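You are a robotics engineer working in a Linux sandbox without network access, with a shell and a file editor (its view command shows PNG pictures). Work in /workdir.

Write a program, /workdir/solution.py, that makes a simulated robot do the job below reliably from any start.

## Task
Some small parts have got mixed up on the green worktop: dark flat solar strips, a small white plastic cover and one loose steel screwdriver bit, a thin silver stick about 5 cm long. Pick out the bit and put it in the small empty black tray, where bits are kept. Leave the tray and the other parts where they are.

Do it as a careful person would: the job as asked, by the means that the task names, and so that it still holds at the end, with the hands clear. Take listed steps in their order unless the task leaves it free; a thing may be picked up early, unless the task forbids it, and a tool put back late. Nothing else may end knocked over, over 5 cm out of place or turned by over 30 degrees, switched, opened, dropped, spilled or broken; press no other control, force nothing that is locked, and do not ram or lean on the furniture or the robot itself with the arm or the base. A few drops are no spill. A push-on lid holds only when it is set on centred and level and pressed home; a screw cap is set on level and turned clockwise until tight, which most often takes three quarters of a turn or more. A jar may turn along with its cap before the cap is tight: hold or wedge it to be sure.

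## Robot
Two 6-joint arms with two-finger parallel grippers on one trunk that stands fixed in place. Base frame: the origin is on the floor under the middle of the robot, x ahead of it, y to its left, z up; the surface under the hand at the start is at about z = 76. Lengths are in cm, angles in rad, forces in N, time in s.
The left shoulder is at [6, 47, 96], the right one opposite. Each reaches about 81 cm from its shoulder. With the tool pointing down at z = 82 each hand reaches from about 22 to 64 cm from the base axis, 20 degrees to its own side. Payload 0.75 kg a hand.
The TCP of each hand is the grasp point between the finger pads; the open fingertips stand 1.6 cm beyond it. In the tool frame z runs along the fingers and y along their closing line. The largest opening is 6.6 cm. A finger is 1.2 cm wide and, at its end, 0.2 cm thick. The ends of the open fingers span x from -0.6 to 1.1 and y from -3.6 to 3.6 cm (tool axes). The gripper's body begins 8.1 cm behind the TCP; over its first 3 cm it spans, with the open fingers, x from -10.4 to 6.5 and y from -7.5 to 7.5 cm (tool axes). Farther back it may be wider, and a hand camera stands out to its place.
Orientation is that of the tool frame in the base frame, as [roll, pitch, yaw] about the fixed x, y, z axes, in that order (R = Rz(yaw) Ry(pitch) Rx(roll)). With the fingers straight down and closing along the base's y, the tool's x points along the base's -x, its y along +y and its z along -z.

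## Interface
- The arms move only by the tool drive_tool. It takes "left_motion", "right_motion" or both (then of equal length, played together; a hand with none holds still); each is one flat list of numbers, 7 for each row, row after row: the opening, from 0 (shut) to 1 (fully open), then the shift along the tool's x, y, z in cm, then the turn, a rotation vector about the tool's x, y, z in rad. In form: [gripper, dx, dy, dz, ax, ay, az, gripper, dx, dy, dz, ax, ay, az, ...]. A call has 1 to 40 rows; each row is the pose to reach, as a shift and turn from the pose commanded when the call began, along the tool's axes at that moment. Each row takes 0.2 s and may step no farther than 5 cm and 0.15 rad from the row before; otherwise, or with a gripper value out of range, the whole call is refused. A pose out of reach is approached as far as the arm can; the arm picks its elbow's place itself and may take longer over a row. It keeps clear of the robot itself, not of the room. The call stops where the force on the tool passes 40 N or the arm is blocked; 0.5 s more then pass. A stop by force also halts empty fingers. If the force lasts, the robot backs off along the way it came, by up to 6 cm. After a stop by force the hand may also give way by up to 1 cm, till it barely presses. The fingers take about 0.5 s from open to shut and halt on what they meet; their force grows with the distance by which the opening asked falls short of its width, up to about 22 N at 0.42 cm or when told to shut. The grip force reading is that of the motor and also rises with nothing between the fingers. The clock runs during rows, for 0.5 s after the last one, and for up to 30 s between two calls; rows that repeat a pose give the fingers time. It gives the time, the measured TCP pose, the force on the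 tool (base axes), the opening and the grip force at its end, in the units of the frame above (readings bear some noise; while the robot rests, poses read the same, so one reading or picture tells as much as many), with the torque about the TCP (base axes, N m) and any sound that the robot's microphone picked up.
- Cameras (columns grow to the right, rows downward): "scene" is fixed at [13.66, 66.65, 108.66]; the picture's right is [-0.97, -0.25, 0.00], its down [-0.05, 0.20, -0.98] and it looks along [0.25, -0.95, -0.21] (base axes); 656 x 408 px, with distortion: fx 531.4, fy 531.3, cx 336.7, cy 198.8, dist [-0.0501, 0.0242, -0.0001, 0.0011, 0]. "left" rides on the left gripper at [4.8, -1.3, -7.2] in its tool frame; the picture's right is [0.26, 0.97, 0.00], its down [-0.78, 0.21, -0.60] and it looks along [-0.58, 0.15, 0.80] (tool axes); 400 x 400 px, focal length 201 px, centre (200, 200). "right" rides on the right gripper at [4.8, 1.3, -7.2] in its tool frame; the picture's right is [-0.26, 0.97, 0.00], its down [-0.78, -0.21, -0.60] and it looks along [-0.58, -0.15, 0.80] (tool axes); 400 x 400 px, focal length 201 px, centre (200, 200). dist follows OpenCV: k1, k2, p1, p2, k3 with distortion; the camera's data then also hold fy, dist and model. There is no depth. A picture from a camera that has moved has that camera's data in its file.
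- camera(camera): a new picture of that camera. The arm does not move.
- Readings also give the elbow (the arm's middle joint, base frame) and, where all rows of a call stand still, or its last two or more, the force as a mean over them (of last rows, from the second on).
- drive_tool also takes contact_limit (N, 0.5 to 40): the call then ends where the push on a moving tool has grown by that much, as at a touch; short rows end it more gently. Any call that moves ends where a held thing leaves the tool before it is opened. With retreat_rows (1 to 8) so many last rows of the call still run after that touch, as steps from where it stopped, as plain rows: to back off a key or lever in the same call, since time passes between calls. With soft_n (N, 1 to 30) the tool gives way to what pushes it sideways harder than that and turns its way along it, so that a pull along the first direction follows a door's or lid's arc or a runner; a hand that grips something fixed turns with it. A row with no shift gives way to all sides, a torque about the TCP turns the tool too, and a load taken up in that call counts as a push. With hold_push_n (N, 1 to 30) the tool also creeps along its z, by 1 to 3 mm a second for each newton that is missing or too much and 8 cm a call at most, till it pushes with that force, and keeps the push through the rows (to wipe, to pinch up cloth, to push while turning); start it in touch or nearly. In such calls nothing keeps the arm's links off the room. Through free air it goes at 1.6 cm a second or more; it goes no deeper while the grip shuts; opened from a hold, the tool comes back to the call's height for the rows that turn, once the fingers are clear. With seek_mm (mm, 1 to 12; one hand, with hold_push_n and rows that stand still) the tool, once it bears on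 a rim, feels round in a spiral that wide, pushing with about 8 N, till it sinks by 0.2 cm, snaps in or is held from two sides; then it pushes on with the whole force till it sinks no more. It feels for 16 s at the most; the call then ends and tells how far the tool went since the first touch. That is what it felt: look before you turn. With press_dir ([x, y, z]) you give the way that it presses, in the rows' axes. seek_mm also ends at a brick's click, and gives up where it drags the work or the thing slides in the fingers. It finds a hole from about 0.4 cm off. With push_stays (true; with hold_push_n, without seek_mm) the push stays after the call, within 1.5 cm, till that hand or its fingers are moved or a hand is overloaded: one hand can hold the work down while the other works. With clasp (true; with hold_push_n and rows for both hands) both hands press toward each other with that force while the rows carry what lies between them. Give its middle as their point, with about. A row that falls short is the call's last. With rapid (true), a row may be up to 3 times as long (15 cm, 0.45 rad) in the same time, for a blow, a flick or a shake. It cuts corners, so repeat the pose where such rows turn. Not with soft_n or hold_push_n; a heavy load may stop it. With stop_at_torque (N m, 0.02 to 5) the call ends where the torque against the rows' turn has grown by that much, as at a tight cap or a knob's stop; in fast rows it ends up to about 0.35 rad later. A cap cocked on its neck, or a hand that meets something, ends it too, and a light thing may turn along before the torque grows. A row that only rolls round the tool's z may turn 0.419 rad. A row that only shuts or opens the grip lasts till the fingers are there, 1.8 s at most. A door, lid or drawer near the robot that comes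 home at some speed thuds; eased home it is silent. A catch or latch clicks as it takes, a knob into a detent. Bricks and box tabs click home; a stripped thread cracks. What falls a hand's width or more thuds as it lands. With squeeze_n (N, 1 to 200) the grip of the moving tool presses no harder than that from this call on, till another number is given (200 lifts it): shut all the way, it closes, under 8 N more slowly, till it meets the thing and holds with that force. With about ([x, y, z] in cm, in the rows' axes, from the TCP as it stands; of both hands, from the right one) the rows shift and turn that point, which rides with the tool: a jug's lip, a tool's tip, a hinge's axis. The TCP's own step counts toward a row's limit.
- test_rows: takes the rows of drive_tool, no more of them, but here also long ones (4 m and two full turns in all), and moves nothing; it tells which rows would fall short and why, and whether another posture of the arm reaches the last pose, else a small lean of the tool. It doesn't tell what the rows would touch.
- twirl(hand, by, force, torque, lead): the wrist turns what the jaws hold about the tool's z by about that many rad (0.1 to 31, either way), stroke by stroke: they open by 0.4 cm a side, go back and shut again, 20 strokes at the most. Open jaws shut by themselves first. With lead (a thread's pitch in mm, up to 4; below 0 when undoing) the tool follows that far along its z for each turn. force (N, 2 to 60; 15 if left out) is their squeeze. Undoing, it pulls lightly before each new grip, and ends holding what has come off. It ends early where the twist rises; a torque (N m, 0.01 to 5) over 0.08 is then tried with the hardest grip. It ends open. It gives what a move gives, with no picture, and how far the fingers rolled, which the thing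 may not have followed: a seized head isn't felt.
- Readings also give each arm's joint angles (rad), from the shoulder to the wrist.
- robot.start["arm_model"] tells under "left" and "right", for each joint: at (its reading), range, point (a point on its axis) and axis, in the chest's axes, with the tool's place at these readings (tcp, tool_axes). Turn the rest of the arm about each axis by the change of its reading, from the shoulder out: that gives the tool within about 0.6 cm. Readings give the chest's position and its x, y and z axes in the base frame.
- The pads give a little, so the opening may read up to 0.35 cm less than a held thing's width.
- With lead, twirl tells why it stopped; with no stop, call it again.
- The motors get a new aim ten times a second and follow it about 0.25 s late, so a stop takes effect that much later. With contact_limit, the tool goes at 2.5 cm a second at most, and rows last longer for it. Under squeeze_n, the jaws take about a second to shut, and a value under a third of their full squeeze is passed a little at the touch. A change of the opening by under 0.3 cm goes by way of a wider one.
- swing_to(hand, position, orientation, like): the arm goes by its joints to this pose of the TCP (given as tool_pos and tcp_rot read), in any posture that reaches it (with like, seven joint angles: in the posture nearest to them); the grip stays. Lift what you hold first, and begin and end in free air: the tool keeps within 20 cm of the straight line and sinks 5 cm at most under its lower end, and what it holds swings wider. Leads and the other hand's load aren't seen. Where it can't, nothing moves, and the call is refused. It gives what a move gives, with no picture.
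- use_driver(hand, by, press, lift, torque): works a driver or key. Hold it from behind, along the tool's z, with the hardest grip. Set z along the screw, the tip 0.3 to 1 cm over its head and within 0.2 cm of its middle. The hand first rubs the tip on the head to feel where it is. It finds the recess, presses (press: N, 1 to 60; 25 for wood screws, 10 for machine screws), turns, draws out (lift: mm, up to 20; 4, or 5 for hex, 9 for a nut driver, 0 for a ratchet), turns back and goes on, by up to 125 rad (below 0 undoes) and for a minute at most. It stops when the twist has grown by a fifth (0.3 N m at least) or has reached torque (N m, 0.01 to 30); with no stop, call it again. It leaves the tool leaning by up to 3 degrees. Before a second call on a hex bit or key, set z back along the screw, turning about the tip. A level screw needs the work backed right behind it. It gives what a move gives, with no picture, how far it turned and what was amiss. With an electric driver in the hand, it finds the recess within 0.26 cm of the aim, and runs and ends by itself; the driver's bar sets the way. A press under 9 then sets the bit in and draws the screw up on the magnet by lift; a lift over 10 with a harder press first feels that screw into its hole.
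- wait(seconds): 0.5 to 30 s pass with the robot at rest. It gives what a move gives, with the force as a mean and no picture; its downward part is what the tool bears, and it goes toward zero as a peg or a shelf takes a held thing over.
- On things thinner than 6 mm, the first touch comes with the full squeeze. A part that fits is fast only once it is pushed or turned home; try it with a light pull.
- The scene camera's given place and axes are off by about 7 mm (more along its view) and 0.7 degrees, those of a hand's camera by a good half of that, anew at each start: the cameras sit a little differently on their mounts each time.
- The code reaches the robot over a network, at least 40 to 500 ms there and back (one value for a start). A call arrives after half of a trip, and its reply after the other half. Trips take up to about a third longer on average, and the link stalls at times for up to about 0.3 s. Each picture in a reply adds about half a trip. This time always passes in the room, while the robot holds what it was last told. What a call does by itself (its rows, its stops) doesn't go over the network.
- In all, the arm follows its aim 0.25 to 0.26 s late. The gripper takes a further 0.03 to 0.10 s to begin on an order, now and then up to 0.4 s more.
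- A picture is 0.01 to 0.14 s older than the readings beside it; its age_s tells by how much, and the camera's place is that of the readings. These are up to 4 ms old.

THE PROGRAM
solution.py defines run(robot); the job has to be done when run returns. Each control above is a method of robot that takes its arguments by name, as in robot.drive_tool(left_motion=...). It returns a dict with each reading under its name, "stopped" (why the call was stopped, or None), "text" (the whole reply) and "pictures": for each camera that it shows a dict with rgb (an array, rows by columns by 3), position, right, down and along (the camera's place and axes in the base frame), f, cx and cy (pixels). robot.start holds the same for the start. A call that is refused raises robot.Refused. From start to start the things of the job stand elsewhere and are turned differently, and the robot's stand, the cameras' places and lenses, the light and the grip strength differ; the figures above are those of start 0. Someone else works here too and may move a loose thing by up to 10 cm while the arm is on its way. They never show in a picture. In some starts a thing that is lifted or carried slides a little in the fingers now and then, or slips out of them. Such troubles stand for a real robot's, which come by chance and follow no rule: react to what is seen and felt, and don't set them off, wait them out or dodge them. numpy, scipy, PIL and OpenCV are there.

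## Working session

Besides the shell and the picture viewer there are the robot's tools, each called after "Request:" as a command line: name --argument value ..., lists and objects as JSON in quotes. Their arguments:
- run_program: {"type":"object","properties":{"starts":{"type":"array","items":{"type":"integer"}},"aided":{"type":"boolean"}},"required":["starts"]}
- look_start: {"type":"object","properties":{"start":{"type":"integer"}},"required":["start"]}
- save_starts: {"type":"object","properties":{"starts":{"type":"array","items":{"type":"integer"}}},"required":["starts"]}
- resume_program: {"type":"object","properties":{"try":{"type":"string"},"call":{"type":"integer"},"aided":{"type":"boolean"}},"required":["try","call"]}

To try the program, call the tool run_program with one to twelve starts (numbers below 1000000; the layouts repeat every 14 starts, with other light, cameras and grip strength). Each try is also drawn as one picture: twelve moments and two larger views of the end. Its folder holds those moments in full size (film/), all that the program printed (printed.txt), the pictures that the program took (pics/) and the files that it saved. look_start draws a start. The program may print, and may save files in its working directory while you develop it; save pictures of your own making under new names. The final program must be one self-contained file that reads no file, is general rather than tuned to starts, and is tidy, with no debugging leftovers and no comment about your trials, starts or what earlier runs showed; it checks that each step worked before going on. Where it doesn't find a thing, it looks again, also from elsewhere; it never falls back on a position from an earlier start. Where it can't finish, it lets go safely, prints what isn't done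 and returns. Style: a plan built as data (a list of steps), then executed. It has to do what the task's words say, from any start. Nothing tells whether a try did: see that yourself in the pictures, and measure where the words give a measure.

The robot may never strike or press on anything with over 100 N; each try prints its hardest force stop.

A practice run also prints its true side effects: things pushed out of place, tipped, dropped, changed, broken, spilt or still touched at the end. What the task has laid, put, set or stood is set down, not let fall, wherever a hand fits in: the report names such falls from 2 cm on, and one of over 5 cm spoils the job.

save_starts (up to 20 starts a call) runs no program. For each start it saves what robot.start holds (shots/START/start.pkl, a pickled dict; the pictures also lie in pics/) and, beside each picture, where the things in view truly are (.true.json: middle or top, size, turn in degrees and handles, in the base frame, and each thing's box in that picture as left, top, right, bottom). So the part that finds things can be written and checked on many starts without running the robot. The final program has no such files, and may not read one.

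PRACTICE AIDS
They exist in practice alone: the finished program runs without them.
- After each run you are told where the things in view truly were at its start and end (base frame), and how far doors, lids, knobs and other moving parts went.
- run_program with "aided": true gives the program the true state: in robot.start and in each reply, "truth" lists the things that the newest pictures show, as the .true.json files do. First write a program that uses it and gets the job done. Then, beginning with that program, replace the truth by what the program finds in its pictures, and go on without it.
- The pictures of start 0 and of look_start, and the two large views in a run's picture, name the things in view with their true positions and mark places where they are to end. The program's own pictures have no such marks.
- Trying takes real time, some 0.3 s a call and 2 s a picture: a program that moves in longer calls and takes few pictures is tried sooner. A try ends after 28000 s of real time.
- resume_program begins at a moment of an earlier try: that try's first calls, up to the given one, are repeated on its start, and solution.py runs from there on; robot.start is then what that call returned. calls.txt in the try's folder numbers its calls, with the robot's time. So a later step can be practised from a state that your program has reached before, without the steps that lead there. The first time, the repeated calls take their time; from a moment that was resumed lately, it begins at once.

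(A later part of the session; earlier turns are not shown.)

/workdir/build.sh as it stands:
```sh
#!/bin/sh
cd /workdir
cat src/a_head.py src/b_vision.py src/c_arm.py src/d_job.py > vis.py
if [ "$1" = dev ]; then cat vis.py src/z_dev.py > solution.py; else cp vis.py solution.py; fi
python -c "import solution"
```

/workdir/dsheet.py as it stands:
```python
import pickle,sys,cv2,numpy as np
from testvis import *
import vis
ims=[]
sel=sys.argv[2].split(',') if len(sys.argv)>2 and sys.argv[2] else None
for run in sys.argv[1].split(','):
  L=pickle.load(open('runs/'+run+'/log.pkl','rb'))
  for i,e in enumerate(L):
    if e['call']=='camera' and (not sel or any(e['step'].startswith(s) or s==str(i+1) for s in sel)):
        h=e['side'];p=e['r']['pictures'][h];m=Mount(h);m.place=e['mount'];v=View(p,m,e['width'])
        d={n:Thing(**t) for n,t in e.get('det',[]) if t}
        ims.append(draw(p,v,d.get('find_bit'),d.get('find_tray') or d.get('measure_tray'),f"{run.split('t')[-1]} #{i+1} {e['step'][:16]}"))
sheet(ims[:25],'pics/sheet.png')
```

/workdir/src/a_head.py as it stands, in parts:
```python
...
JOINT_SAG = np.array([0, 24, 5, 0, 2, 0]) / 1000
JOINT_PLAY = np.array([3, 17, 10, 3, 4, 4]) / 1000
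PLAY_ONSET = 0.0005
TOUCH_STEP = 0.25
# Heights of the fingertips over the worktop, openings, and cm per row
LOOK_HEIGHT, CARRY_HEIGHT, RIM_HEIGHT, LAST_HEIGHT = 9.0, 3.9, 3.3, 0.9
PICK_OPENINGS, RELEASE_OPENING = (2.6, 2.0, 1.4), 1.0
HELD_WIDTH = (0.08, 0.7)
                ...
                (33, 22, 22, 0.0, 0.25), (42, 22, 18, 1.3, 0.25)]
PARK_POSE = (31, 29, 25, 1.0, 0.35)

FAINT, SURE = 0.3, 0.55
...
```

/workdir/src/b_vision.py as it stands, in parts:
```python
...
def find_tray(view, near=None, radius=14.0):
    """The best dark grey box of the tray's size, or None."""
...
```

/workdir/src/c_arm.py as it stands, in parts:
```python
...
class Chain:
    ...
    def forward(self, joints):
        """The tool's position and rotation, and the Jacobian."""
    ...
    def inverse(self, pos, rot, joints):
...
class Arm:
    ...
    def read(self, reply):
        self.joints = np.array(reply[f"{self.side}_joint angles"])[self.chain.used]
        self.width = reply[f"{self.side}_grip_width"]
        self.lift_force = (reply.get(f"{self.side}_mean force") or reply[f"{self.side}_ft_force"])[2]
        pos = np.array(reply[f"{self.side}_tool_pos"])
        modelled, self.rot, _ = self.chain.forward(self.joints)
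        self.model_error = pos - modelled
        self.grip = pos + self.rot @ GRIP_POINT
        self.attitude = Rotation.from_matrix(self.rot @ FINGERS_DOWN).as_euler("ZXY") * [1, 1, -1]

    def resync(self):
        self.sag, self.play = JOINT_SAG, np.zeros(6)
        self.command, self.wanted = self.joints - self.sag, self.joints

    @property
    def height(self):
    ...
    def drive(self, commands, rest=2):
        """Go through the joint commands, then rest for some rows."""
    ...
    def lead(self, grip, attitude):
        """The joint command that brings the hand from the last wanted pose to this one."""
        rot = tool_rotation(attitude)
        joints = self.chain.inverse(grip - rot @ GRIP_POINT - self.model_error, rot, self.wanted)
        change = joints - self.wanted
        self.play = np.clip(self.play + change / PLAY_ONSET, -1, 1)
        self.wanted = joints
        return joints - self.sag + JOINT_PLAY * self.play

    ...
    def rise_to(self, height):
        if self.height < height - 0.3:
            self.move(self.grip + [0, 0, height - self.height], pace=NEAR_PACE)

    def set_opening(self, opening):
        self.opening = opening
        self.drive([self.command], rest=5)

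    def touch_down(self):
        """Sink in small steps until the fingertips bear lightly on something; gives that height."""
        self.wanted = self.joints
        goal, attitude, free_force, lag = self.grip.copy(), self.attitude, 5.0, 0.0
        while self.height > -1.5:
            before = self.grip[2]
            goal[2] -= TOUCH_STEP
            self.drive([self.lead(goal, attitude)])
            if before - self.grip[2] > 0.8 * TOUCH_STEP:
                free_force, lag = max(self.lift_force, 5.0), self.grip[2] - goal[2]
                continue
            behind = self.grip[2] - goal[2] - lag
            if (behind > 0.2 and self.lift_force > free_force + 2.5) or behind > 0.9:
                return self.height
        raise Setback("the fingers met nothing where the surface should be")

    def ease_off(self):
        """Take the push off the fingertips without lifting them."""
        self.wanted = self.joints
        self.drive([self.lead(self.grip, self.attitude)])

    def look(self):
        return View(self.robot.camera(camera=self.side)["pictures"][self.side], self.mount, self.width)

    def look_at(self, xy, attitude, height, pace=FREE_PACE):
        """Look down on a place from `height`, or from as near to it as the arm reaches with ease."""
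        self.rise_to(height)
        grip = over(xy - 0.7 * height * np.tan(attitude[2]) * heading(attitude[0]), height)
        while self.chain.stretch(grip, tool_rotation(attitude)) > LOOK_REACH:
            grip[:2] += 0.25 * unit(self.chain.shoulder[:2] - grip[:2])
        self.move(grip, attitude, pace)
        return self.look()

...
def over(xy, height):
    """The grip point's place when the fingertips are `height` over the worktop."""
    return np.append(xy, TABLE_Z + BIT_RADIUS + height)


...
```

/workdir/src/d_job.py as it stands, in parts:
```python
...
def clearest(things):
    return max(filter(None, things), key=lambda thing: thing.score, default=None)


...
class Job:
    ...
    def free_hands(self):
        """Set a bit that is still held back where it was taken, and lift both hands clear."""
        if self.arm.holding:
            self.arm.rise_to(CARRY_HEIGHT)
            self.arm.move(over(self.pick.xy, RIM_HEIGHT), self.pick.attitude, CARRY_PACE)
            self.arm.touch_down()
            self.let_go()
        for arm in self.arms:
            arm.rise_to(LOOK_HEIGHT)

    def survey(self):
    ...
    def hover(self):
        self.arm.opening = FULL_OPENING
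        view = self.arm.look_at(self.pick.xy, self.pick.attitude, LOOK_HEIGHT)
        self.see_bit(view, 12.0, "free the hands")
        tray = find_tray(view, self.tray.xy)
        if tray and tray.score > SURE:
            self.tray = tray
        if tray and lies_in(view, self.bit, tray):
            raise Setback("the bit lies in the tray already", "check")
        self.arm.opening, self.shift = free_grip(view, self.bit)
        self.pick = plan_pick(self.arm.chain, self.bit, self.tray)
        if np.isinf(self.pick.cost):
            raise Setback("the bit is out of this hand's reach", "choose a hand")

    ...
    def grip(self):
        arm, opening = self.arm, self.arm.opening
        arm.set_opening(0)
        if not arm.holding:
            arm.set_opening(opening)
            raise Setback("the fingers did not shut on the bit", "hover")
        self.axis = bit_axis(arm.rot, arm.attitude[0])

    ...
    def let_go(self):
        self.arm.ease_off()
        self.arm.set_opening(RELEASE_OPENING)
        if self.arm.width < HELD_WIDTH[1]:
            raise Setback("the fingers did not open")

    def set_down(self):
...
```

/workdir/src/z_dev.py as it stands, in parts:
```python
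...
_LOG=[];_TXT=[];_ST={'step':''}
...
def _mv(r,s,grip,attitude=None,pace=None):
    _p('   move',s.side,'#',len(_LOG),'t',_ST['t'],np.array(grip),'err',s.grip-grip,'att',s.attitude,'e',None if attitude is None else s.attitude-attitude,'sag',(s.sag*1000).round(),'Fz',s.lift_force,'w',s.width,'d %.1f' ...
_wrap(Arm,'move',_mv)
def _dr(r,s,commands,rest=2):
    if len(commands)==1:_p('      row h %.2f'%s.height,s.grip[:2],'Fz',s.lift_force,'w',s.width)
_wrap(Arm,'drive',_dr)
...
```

View /workdir/pics/sheet.png

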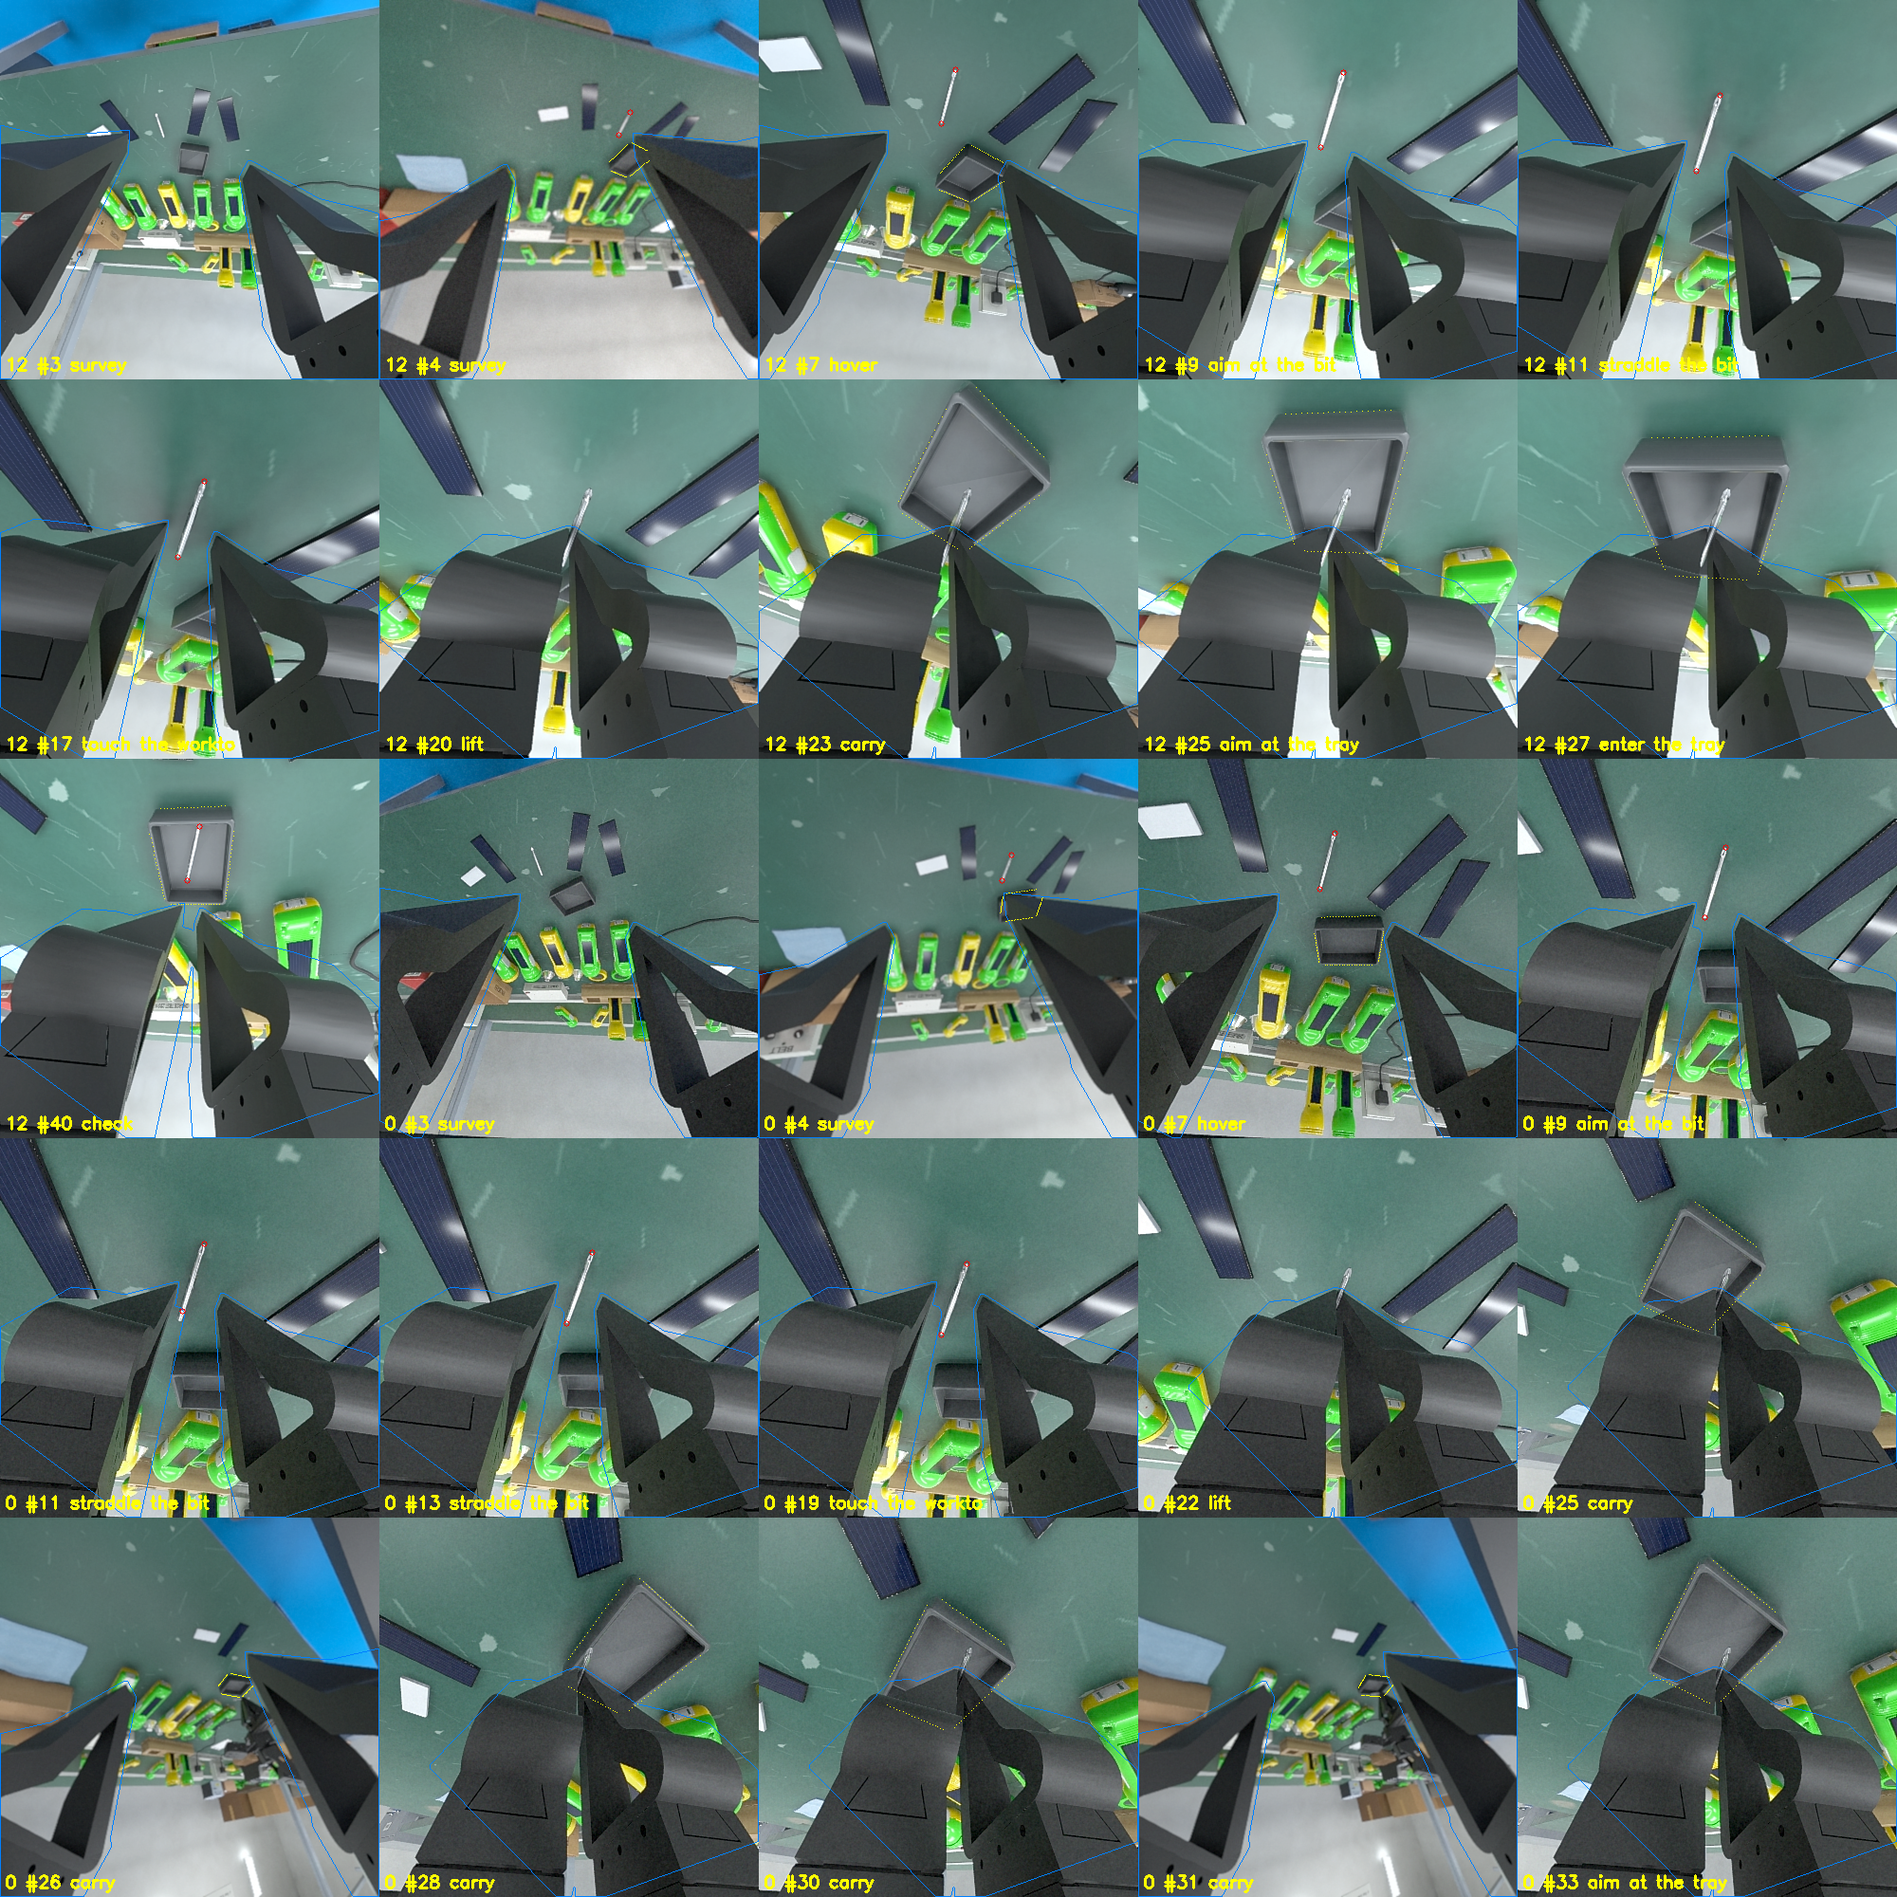

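```bash
cd /workdir && python - <<'E'
def sub(f,*pairs):
    s=open(f).read()
    for a,b in pairs:
        assert s.count(a)==1,(f,a,s.count(a))
        s=s.replace(a,b)
    open(f,'w').write(s)
sub('src/a_head.py',
 ("[3, 17, 10, 3, 4, 4]","[3, 21, 7, 3, 4, 4]"),("PLAY_ONSET = 0.0005","PLAY_ONSET = 0.002"),
 ("9.0, 3.9, 3.3, 0.9","9.0, 3.5, 3.0, 0.9"),("PARK_POSE = (31, 29, 25, 1.0, 0.35)","PARK_POSE = (34, 29, 24, 1.3, 0.25)"),
 ("PICK_OPENINGS, RELEASE_OPENING = (2.6, 2.0, 1.4), 1.0","PICK_OPENINGS, NARROW_OPENING = (2.6, 2.0, 1.4), 1.0"))
sub('src/c_arm.py',
 ('''        self.joints = np.array(reply[f"{self.side}_joint angles"])[self.chain.used]
''',''),
 ('''        pos = np.array(reply[f"{self.side}_tool_pos"])
        modelled, self.rot, _ = self.chain.forward(self.joints)
        self.model_error = pos - modelled
''','''        pos = np.array(reply[f"{self.side}_tool_pos"])
        self.rot = Rotation.from_euler("xyz", reply[f"{self.side}_tcp_rot"]).as_matrix()
        self.joints = self.chain.inverse(pos, self.rot, np.array(reply[f"{self.side}_joint angles"])[self.chain.used])
'''),
 (" - self.model_error",""),("RELEASE_OPENING","NARROW_OPENING"),
 ("free_force + 2.5","free_force + 1.8"),
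 ('''        self.wanted = self.joints
        self.drive([self.lead(self.grip, self.attitude)])
''','''        self.play = np.zeros(6)
        self.drive([self.joints - self.sag])
'''),
 ('''        self.rise_to(height)
        grip = over(xy''','''        self.rise_to(height - 0.5)
        grip = over(xy'''),
 ("if self.height < height - 0.3:","if self.height < height - 0.5:"),
 )
sub('src/d_job.py',
 ('''        arm.set_opening(0)
''','''        arm.ease_off()
        arm.set_opening(NARROW_OPENING)
        arm.touch_down()
        arm.set_opening(0)
'''),
 ("RELEASE_OPENING","NARROW_OPENING"),
 ('''        tray = find_tray(view, self.tray.xy)
        if not tray or tray.score < SURE:
            tray = clearest([tray, find_tray(self.other.look(), self.tray.xy)])
        if not tray:
''','''        tray = find_tray(view, self.tray.xy) or find_tray(self.other.look(), self.tray.xy)
        if not tray:
'''),
 ('''        self.let_go()
        self.arm.rise_to(CARRY_HEIGHT)

''','''        self.let_go()
        self.arm.rise_to(LOOK_HEIGHT)

'''))
sub('src/z_dev.py',
 ("'sag',(s.sag*1000).round()","'lag',((s.joints-s.command)*1000).round(),'play',s.play.round(1)"),
 ("    if len(commands)==1:","    _LOG[-1].update(q=s.joints,cmd=s.command,play=s.play,side=s.side,n=len(commands))\n    if len(commands)==1:"))
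E
./build.sh dev
```

```text
(no output)
```

Request:
run_program --starts '[1,2,3,5,6,7]'

```text
start 1: the program ran to its end; ended at 113 s after 76 calls; force stops 0; side effects: none; picture: runs/007_start1/film.png
truly, at the start (base frame, cm): spare bit middle [33.5, 2.0, 76.2], turned -90.0 degrees; bit box middle [41.7, 0.9, 77.1], turned -8.0 degrees; plug cover middle [34.0, -11.5, 76.2], turned -70.0 degrees; yellow-ringed torch plug slider middle [52.2, -20.3, 78.9], slid to 0.0 (shut 0.0, open 1.6); solar panel middle [34.0, 15.0, 76.1], turned 10.0 degrees; solar panel middle [32.0, 9.5, 76.1], turned -20.0 degrees; solar panel middle [32.0, -5.5, 76.1], turned 15.0 degrees; green-ringed torch middle [58.5, -11.5, 78.3], turned -92.0 degrees; yellow-ringed torch middle [58.5, -20.0, 78.3], turned 93.0 degrees; yellow-ringed torch switch middle [60.7, -19.9, 80.4], slid to -0.0 (shut 0.0, open 0.5); unscrewed torch middle [58.0, -1.0, 78.3], turned -89.0 degrees; unscrewed torch middle [58.0, 16.0, 78.3], turned -86.0 degrees; unscrewed torch middle [58.0, 7.5, 78.3], turned -94.0 degrees; lens ring middle [66.5, -19.6, 79.1], turned 93.0 degrees; lens ring middle [66.5, -11.7, 79.1], turned -92.0 degrees; wiping cloth middle [55.8, -36.5, 76.1], its own corners [[48.8, -29.9, 76.1], [49.6, -42.5, 76.3], [62.0, -42.8, 76.4], [61.4, -30.2, 76.2]], 100% lying open
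truly, at the end (base frame, cm): spare bit middle [41.7, 0.8, 76.6], turned 67.0 degrees; bit box middle [41.9, 1.2, 77.1], turned -8.0 degrees; solar panel middle [34.0, 15.0, 76.1], turned 10.0 degrees; yellow-ringed torch plug slider middle [52.2, -20.3, 78.9], slid to 0.0 (shut 0.0, open 1.6); plug cover middle [34.0, -11.5, 76.2], turned -70.0 degrees; solar panel middle [31.8, 11.5, 76.1], turned -2.0 degrees; wiping cloth middle [55.8, -36.5, 76.1], its own corners [[48.8, -29.9, 76.1], [49.6, -42.5, 76.3], [62.0, -42.8, 76.4], [61.4, -30.2, 76.2]], 100% lying open; yellow-ringed torch middle [58.5, -20.0, 78.3], turned 93.0 degrees; solar panel middle [32.0, -5.5, 76.1], turned 15.0 degrees; yellow-ringed torch switch middle [60.7, -19.9, 80.4], slid to -0.0 (shut 0.0, open 0.5); unscrewed torch middle [58.0, 16.0, 78.3], turned -86.0 degrees; green-ringed torch middle [58.5, -11.5, 78.3], turned -92.0 degrees; unscrewed torch middle [58.0, 7.5, 78.3], turned -94.0 degrees; lens ring middle [66.5, -19.6, 79.1], turned 93.0 degrees; screwdriver cord middle [66.8, 39.9, 76.6]; unscrewed torch middle [58.0, -1.0, 78.3], turned -89.0 degrees
truly, parts that move: yellow-ringed torch plug slider slides from 0 (shut) to 16 (open) mm: 0 at the start, 0 to 0 on the way, 0 at the end; yellow-ringed torch switch slides from 0 (shut) to 5 (open) mm: -0 at the start, -0 to -0 on the way, -0 at the end
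grip: the fingers did not shut on the bit
hover: the bit has been moved
touch the worktop: the bit is not where it was
Done: the bit lies in the tray.

start 2: the program ran to its end; ended at 90 s after 68 calls; force stops 0; side effects: none; picture: runs/007_start2/film.png
truly, at the start (base frame, cm): spare bit middle [38.5, -3.0, 76.2], turned -90.0 degrees; bit box middle [46.5, -7.7, 77.1], turned 105.0 degrees; solar panel middle [37.0, 4.5, 76.1], turned -20.0 degrees; solar panel middle [39.0, 10.0, 76.1], turned 10.0 degrees; solar panel middle [37.0, -10.5, 76.1], turned 15.0 degrees; plug cover middle [39.0, -16.5, 76.2], turned -70.0 degrees; unscrewed torch middle [63.0, 2.5, 78.3], turned -94.0 degrees; unscrewed torch middle [63.0, 11.0, 78.3], turned -86.0 degrees; unscrewed torch middle [63.0, -6.0, 78.3], turned -89.0 degrees; green-ringed torch middle [63.5, -16.5, 78.3], turned -92.0 degrees; yellow-ringed torch plug slider middle [57.2, -25.3, 78.9], slid to 0.0 (shut 0.0, open 1.6)
truly, at the end (base frame, cm): bit box middle [47.8, 0.9, 77.1], turned 103.0 degrees; plug cover middle [39.0, -16.5, 76.2], turned -70.0 degrees; solar panel middle [39.0, 10.0, 76.1], turned 10.0 degrees; solar panel middle [37.0, -10.5, 76.1], turned 15.0 degrees; yellow-ringed torch plug slider middle [57.2, -25.3, 78.9], slid to 0.0 (shut 0.0, open 1.6); solar panel middle [37.0, 4.5, 76.1], turned -20.0 degrees; yellow-ringed torch middle [63.5, -25.0, 78.3], turned 93.0 degrees; yellow-ringed torch switch middle [65.7, -24.9, 80.4], slid to -0.0 (shut 0.0, open 0.5); green-ringed torch middle [63.5, -16.5, 78.3], turned -92.0 degrees; wiping cloth middle [60.8, -41.5, 76.1], its own corners [[53.8, -34.9, 76.1], [54.6, -47.5, 76.3], [67.0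, -47.8, 76.4], [66.4, -35.2, 76.2]], 100% lying open; unscrewed torch middle [63.0, 11.0, 78.3], turned -86.0 degrees; unscrewed torch middle [63.0, -6.0, 78.3], turned -89.0 degrees; unscrewed torch middle [63.0, 2.5, 78.3], turned -94.0 degrees; lens ring middle [71.5, -24.6, 79.1], turned 93.0 degrees
truly, parts that move: yellow-ringed torch plug slider slides from 0 (shut) to 16 (open) mm: 0 at the start, 0 to 0 on the way, 0 at the end; yellow-ringed torch switch slides from 0 (shut) to 5 (open) mm: -0 at the start, -0 to -0 on the way, -0 at the end
carry: the tray has been moved
enter the tray: the tray is not under the hand
enter the tray: the tray is not under the hand
enter the tray: the tray is not under the hand
Done: the bit lies in the tray.

start 3: the program ran to its end; ended at 65 s after 40 calls; force stops 0; side effects: none; picture: runs/007_start3/film.png
truly, at the start (base frame, cm): spare bit middle [38.5, 7.0, 76.2], turned -90.0 degrees; bit box middle [48.4, 14.7, 77.1], turned 9.0 degrees; solar panel middle [37.0, -0.5, 76.1], turned 15.0 degrees; plug cover middle [39.0, -6.5, 76.2], turned -70.0 degrees; solar panel middle [39.0, 20.0, 76.1], turned 10.0 degrees; solar panel middle [37.0, 14.5, 76.1], turned -20.0 degrees; yellow-ringed torch plug slider middle [57.2, -15.3, 78.9], slid to 0.0 (shut 0.0, open 1.6); green-ringed torch middle [63.5, -6.5, 78.3], turned -92.0 degrees; unscrewed torch middle [63.0, 4.0, 78.3], turned -89.0 degrees; unscrewed torch middle [63.0, 21.0, 78.3], turned -86.0 degrees; yellow-ringed torch middle [63.5, -15.0, 78.3], turned 93.0 degrees; unscrewed torch middle [63.0, 12.5, 78.3], turned -94.0 degrees; yellow-ringed torch switch middle [65.7, -14.9, 80.4], slid to -0.0 (shut 0.0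, open 0.5); lens ring middle [71.5, -6.7, 79.1], turned -92.0 degrees; lens ring middle [71.5, -14.6, 79.1], turned 93.0 degrees; wiping cloth middle [60.8, -31.5, 76.1], its own corners [[53.8, -24.9, 76.1], [54.6, -37.5, 76.3], [67.0, -37.8, 76.4], [66.4, -25.2, 76.2]], 100% lying open
truly, at the end (base frame, cm): spare bit middle [48.6, 14.4, 76.6], turned -97.0 degrees; bit box middle [48.5, 14.4, 77.1], turned 9.0 degrees; solar panel middle [39.0, 20.0, 76.1], turned 10.0 degrees; solar panel middle [37.0, 14.5, 76.1], turned -20.0 degrees; plug cover middle [39.0, -6.5, 76.2], turned -70.0 degrees; yellow-ringed torch plug slider middle [57.2, -15.3, 78.9], slid to 0.0 (shut 0.0, open 1.6); wiping cloth middle [60.8, -31.5, 76.1], its own corners [[53.8, -24.9, 76.1], [54.6, -37.5, 76.3], [67.0, -37.8, 76.4], [66.4, -25.2, 76.2]], 100% lying open; solar panel middle [37.0, -0.5, 76.1], turned 15.0 degrees; unscrewed torch middle [63.0, 21.0, 78.3], turned -86.0 degrees; yellow-ringed torch middle [63.5, -15.0, 78.3], turned 93.0 degrees; yellow-ringed torch switch middle [65.7, -14.9, 80.4], slid to -0.0 (shut 0.0, open 0.5); unscrewed torch middle [63.0, 12.5, 78.3], turned -94.0 degrees; green-ringed torch middle [63.5, -6.5, 78.3], turned -92.0 degrees; unscrewed torch middle [63.0, 4.0, 78.3], turned -89.0 degrees
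truly, parts that move: yellow-ringed torch plug slider slides from 0 (shut) to 16 (open) mm: 0 at the start, 0 to 0 on the way, 0 at the end; yellow-ringed torch switch slides from 0 (shut) to 5 (open) mm: -0 at the start, -0 to -0 on the way, -0 at the end
Done: the bit lies in the tray.

start 5: the program ran to its end; ended at 142 s after 101 calls; force stops 0; side effects: none; picture: runs/007_start5/film.png
truly, at the start (base frame, cm): spare bit middle [38.5, -3.0, 76.2], turned -90.0 degrees; bit box middle [47.1, -3.0, 77.1], turned -127.0 degrees; solar panel middle [39.0, 10.0, 76.1], turned 10.0 degrees; solar panel middle [37.0, 4.5, 76.1], turned -20.0 degrees; plug cover middle [39.0, -16.5, 76.2], turned -70.0 degrees; solar panel middle [37.0, -10.5, 76.1], turned 15.0 degrees; unscrewed torch middle [63.0, 11.0, 78.3], turned -86.0 degrees; unscrewed torch middle [63.0, 2.5, 78.3], turned -94.0 degrees; unscrewed torch middle [63.0, -6.0, 78.3], turned -89.0 degrees; green-ringed torch middle [63.5, -16.5, 78.3], turned -92.0 degrees; yellow-ringed torch middle [63.5, -25.0, 78.3], turned 93.0 degrees
truly, at the end (base frame, cm): spare bit middle [38.3, -2.6, 76.2], turned -90.0 degrees; bit box middle [47.1, -3.0, 77.1], turned -127.0 degrees; plug cover middle [39.0, -16.5, 76.2], turned -70.0 degrees; solar panel middle [39.0, 10.0, 76.1], turned 10.0 degrees; solar panel middle [37.0, -10.5, 76.1], turned 15.0 degrees; yellow-ringed torch plug slider middle [57.2, -25.3, 78.9], slid to 0.0 (shut 0.0, open 1.6); solar panel middle [37.0, 4.5, 76.1], turned -20.0 degrees; yellow-ringed torch middle [63.5, -25.0, 78.3], turned 93.0 degrees; yellow-ringed torch switch middle [65.7, -24.9, 80.4], slid to -0.0 (shut 0.0, open 0.5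); green-ringed torch middle [63.5, -16.5, 78.3], turned -92.0 degrees; wiping cloth middle [60.8, -41.5, 76.1], its own corners [[53.8, -34.9, 76.1], [54.6, -47.5, 76.3], [67.0, -47.8, 76.4], [66.4, -35.2, 76.2]], 100% lying open; unscrewed torch middle [63.0, 11.0, 78.3], turned -86.0 degrees; unscrewed torch middle [63.0, -6.0, 78.3], turned -89.0 degrees; lens ring middle [71.5, -24.6, 79.1], turned 93.0 degrees
truly, parts that move: green-ringed torch plug slider slides from 0 (shut) to 16 (open) mm: 0 at the start, 0 to 0 on the way, 0 at the end; torch plug slider slides from 0 (shut) to 16 (open) mm: 0 at the start, 0 to 0 on the way, 0 at the end; yellow-ringed torch plug slider slides from 0 (shut) to 16 (open) mm: 0 at the start, 0 to 0 on the way, 0 at the end; yellow-ringed torch switch slides from 0 (shut) to 5 (open) mm: -0 at the start, -0 to -0 on the way, -0 at the end
carry: the tray has been moved
carry: the tray has been moved
enter the tray: the tray is not under the hand
aim at the tray: the tray is not under the hand
carry: the tray has been moved
carry: the tray has been moved
carry: the tray has been moved
carry: the tray has been moved
carry: the tray has been moved
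carry: the tray has been moved
carry: the tray has been moved
aim at the tray: the tray is not under the hand
aim at the tray: the tray is not under the hand
aim at the tray: the tray is not under the hand
enter the tray: the tray is not under the hand
Not done: the bit has not been seen lying in the tray.

start 6: the program ran to its end; ended at 79 s after 44 calls; force stops 0; side effects: none; picture: runs/007_start6/film.png
truly, at the start (base frame, cm): spare bit middle [33.5, 7.0, 76.2], turned -90.0 degrees; bit box middle [41.5, 1.6, 77.1], turned -66.0 degrees; solar panel middle [34.0, 20.0, 76.1], turned 10.0 degrees; solar panel middle [32.0, 14.5, 76.1], turned -20.0 degrees; plug cover middle [34.0, -6.5, 76.2], turned -70.0 degrees; unscrewed torch middle [58.0, 21.0, 78.3], turned -86.0 degrees; solar panel middle [32.0, -0.5, 76.1], turned 15.0 degrees; unscrewed torch middle [58.0, 12.5, 78.3], turned -94.0 degrees; yellow-ringed torch plug slider middle [52.2, -15.3, 78.9], slid to 0.0 (shut 0.0, open 1.6); unscrewed torch middle [58.0, 4.0, 78.3], turned -89.0 degrees; yellow-ringed torch middle [58.5, -15.0, 78.3], turned 93.0 degrees; green-ringed torch middle [58.5, -6.5, 78.3], turned -92.0 degrees; yellow-ringed torch switch middle [60.7, -14.9, 80.4], slid to -0.0 (shut 0.0, open 0.5); wiping cloth middle [55.8, -31.5, 76.1], its own corners [[48.7, -24.9, 76.1], [49.6, -37.5, 76.3], [62.0, -37.8, 76.4], [61.3, -25.2, 76.2]], 100% lying open; lens ring middle [66.5, -14.6, 79.1], turned 93.0 degrees; lens ring middle [66.5, -6.7, 79.1], turned -92.0 degrees
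truly, at the end (base frame, cm): spare bit middle [41.7, 1.7, 76.6], turned -137.0 degrees; bit box middle [41.5, 1.6, 77.1], turned -66.0 degrees; solar panel middle [34.0, 20.0, 76.1], turned 10.0 degrees; solar panel middle [32.0, 14.5, 76.1], turned -20.0 degrees; yellow-ringed torch plug slider middle [52.2, -15.3, 78.9], slid to 0.0 (shut 0.0, open 1.6); plug cover middle [34.0, -6.5, 76.2], turned -70.0 degrees; wiping cloth middle [55.8, -31.5, 76.1], its own corners [[48.7, -24.9, 76.1], [49.6, -37.5, 76.3], [62.0, -37.8, 76.4], [61.3, -25.2, 76.2]], 100% lying open; unscrewed torch middle [58.0, 21.0, 78.3], turned -86.0 degrees; yellow-ringed torch middle [58.5, -15.0, 78.3], turned 93.0 degrees; yellow-ringed torch switch middle [60.7, -14.9, 80.4], slid to -0.0 (shut 0.0, open 0.5); unscrewed torch middle [58.0, 12.5, 78.3], turned -94.0 degrees; solar panel middle [32.0, -0.5, 76.1], turned 15.0 degrees; green-ringed torch middle [58.5, -6.5, 78.3], turned -92.0 degrees; unscrewed torch middle [58.0, 4.0, 78.3], turned -89.0 degrees; lens ring middle [66.5, -14.6, 79.1], turned 93.0 degrees
truly, parts that move: yellow-ringed torch plug slider slides from 0 (shut) to 16 (open) mm: 0 at the start, 0 to 0 on the way, 0 at the end; yellow-ringed torch switch slides from 0 (shut) to 5 (open) mm: -0 at the start, -0 to -0 on the way, -0 at the end
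Done: the bit lies in the tray.

start 7: the program ran to its end; ended at 65 s after 42 calls; force stops 0; side effects: none; picture: runs/007_start7/film.png
truly, at the start (base frame, cm): spare bit middle [33.5, 2.0, 76.2], turned -90.0 degrees; bit box middle [43.4, 14.0, 77.1], turned -16.0 degrees; solar panel middle [32.0, -5.5, 76.1], turned 15.0 degrees; plug cover middle [34.0, -11.5, 76.2], turned -70.0 degrees; solar panel middle [32.0, 9.5, 76.1], turned -20.0 degrees; solar panel middle [34.0, 15.0, 76.1], turned 10.0 degrees; unscrewed torch middle [58.0, -1.0, 78.3], turned -89.0 degrees; yellow-ringed torch plug slider middle [52.2, -20.3, 78.9], slid to 0.0 (shut 0.0, open 1.6); green-ringed torch middle [58.5, -11.5, 78.3], turned -92.0 degrees; unscrewed torch middle [58.0, 7.5, 78.3], turned -94.0 degrees; unscrewed torch middle [58.0, 16.0, 78.3], turned -86.0 degrees; yellow-ringed torch middle [58.5, -20.0, 78.3], turned 93.0 degrees; yellow-ringed torch switch middle [60.7, -19.9, 80.4], slid to -0.0 (shut 0.0, open 0.5); lens ring middle [66.5, -11.7, 79.1], turned -92.0 degrees; lens ring middle [66.5, -19.6, 79.1], turned 93.0 degrees; reflector middle [71.2, -3.7, 77.3], turned 67.0 degrees
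truly, at the end (base frame, cm): spare bit middle [43.7, 14.0, 76.6], turned -90.0 degrees; bit box middle [43.4, 14.0, 77.1], turned -16.0 degrees; solar panel middle [34.0, 15.0, 76.1], turned 10.0 degrees; yellow-ringed torch plug slider middle [52.2, -20.3, 78.9], slid to 0.0 (shut 0.0, open 1.6); plug cover middle [34.0, -11.5, 76.2], turned -70.0 degrees; solar panel middle [32.0, 9.5, 76.1], turned -20.0 degrees; wiping cloth middle [55.8, -36.5, 76.1], its own corners [[48.7, -29.9, 76.1], [49.6, -42.5, 76.3], [62.0, -42.8, 76.4], [61.3, -30.2, 76.2]], 100% lying open; solar panel middle [32.0, -5.5, 76.1], turned 15.0 degrees; yellow-ringed torch middle [58.5, -20.0, 78.3], turned 93.0 degrees; yellow-ringed torch switch middle [60.7, -19.9, 80.4], slid to -0.0 (shut 0.0, open 0.5); unscrewed torch middle [58.0, 16.0, 78.3], turned -86.0 degrees; green-ringed torch middle [58.5, -11.5, 78.3], turned -92.0 degrees; unscrewed torch middle [58.0, 7.5, 78.3], turned -94.0 degrees; lens ring middle [66.5, -19.6, 79.1], turned 93.0 degrees; unscrewed torch middle [58.0, -1.0, 78.3], turned -89.0 degrees; lens ring middle [66.5, -11.7, 79.1], turned -92.0 degrees
truly, parts that move: yellow-ringed torch plug slider slides from 0 (shut) to 16 (open) mm: 0 at the start, 0 to 0 on the way, 0 at the end; yellow-ringed torch switch slides from 0 (shut) to 5 (open) mm: -0 at the start, -0 to -0 on the way, -0 at the end
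Done: the bit lies in the tray.
```

```bash
cd /workdir && sed -n '/^touch the w/,/^lift/p' runs/007_start1/dev.txt | grep -v measure_tray | sed 's/lag.*Fz/Fz/' | cut -c1-170; python dsheet.py 007_start1 "hover,aim at the b,strad,touch,lift"; cp pics/sheet.png pics/a.png;  python dsheet.py 007_start5,007_start2 "carry,aim at the t,enter"
```

```text
touch the worktop
      row h 0.53 [33.64  2.94] Fz 4.25 w 2.59
      row h 0.25 [33.61  3.01] Fz 4.87 w 2.59
      row h 0.09 [33.61  2.93] Fz 5.44 w 2.59
      row h -0.14 [33.6  3. ] Fz 6.91 w 2.59
      row h -0.14 [33.6   2.97] Fz 11.31 w 2.62
      find_bit (array([33.75,  2.87]), 1, 's 1.00 L 5.0 z 0.0')
grip
      row h -0.13 [33.51  3.06] Fz -0.37 w 2.59
      row h -0.13 [33.49  3.05] Fz -0.59 w 0.99
      row h -0.14 [33.51  3.01] Fz 8.36 w 1.02
      row h -0.15 [33.52  3.03] Fz 10.0 w 0.0
      row h -0.13 [33.51  3.  ] Fz 0.87 w 2.59
  SETBACK the fingers did not shut on the bit
hover
   move left # 23 t 43.4 [33.51  3.   84.67] err [-0.27  0.12 -0.22] att [0.01 0.01 0.19] e None Fz -8.89 w 6.59 d 51.0
      row h 8.94 [32.35  3.  ] Fz -3.49 w 6.59
   move left # 24 t 44.6 [32.35  2.87 85.17] err [ 0.    0.13 -0.06] att [0.02 0.   0.2 ] e [ 0.  0. -0.] Fz -3.49 w 6.59 d 50.7
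      find_bit (array([33.23,  7.43]), -2, 's 1.00 L 5.1 z 0.0')
  SETBACK the bit has been moved
choose a hand
      row h 23.60 [ 34.17 -28.95] Fz -5.53 w 6.59
   move right # 26 t 46.6 [ 34.   -29.   100.17] err [ 0.17  0.05 -0.4 ] att [1.3  0.01 0.24] e [-0.    0.01 -0.01] Fz -5.53 w 6.59 d 39.2
hover
   move left # 27 t 48.2 [31.95  7.48 85.17] err [ 0.15 -0.13  0.24] att [-0.04 -0.    0.2 ] e [-0.01 -0.    0.  ] Fz -3.77 w 6.59 d 46.6
      find_bit (array([33.2 ,  7.47]), -1, 's 0.98 L 5.0 z 0.0')
      find_tray (array([42.06,  1.91]), -7, 's 0.60 L 7.5 z -0.9')
      free (1.4, 0.0)
aim at the bit
   move left # 29 t 51.5 [33.2   7.47 79.17] err [-0.07  0.02 -0.05] att [-0.02 -0.    0.2 ] e [ 0. -0.  0.] Fz 5.51 w 1.44 d 46.0
      find_bit (array([33.4 ,  7.42]), -1, 's 1.00 L 4.8 z 0.0')
straddle the bit
   move left # 31 t 53.5 [33.4   7.42 77.07] err [-0.03 -0.01 -0.03] att [-0.02  0.    0.2 ] e [-0.  0.  0.] Fz 4.67 w 1.44 d 46.2
      find_bit (array([33.15,  7.39]), -1, 's 0.94 L 4.2 z 0.0')
touch the worktop
      row h 0.61 [33.43  7.34] Fz 5.18 w 1.44
      row h 0.55 [33.53  7.2 ] Fz 5.08 w 1.44
      row h 0.24 [33.54  7.21] Fz 5.32 w 1.44
      row h -0.11 [33.54  7.3 ] Fz 5.36 w 1.44
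      row h -0.11 [33.55  7.29] Fz 9.39 w 1.47
      find_bit None
  SETBACK the bit is not where it was
hover
   move left # 39 t 63.3 [33.55  7.29 84.67] err [-0.01 -0.06 -0.02] att [-0.  -0.   0.2] e None Fz -9.05 w 6.59 d 47.4
      row h 8.98 [32.25  7.54] Fz -3.64 w 6.59
   move left # 40 t 64.6 [32.12  7.43 85.17] err [ 0.13  0.11 -0.02] att [-0.02 -0.    0.2 ] e [-0. -0. -0.] Fz -3.64 w 6.59 d 46.5
      find_bit (array([33.23,  7.47]), -1, 's 1.00 L 5.0 z 0.0')
      find_tray (array([42.08,  1.91]), -7, 's 0.58 L 7.5 z -0.9')
      free (2.6, 0.0)
aim at the bit
   move left # 42 t 67.7 [33.23  7.47 79.17] err [-0.15 -0.04  0.06] att [-0.02 -0.    0.21] e [-0.   -0.    0.01] Fz 5.57 w 2.59 d 46.0
      find_bit (array([33.48,  7.43]), -1, 's 1.00 L 5.0 z 0.0')
straddle the bit
   move left # 44 t 69.6 [33.48  7.43 77.07] err [ 0.03 -0.01 -0.05] att [-0.02  0.    0.2 ] e [0. 0. 0.] Fz 4.73 w 2.59 d 46.2
      find_bit (array([33.58,  7.38]), -1, 's 1.00 L 5.1 z 0.0')
touch the worktop
      row h 0.55 [33.54  7.36] Fz 4.69 w 2.59
      row h 0.37 [33.62  7.27] Fz 5.05 w 2.59
      row h 0.22 [33.67  7.2 ] Fz 5.49 w 2.59
      row h -0.10 [33.59  7.31] Fz 4.69 w 2.59
      row h -0.11 [33.59  7.3 ] Fz 9.07 w 2.62
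      find_bit (array([33.6 ,  7.39]), -1, 's 1.00 L 5.0 z 0.0')
grip
      row h -0.10 [33.56  7.28] Fz -0.25 w 2.59
      row h -0.08 [33.58  7.26] Fz -1.34 w 0.99
      row h -0.10 [33.59  7.19] Fz 6.43 w 1.02
      row h -0.11 [33.6   7.17] Fz 12.33 w 1.06
      row h -0.12 [33.71  7.15] Fz 12.05 w 0.26
lift
```

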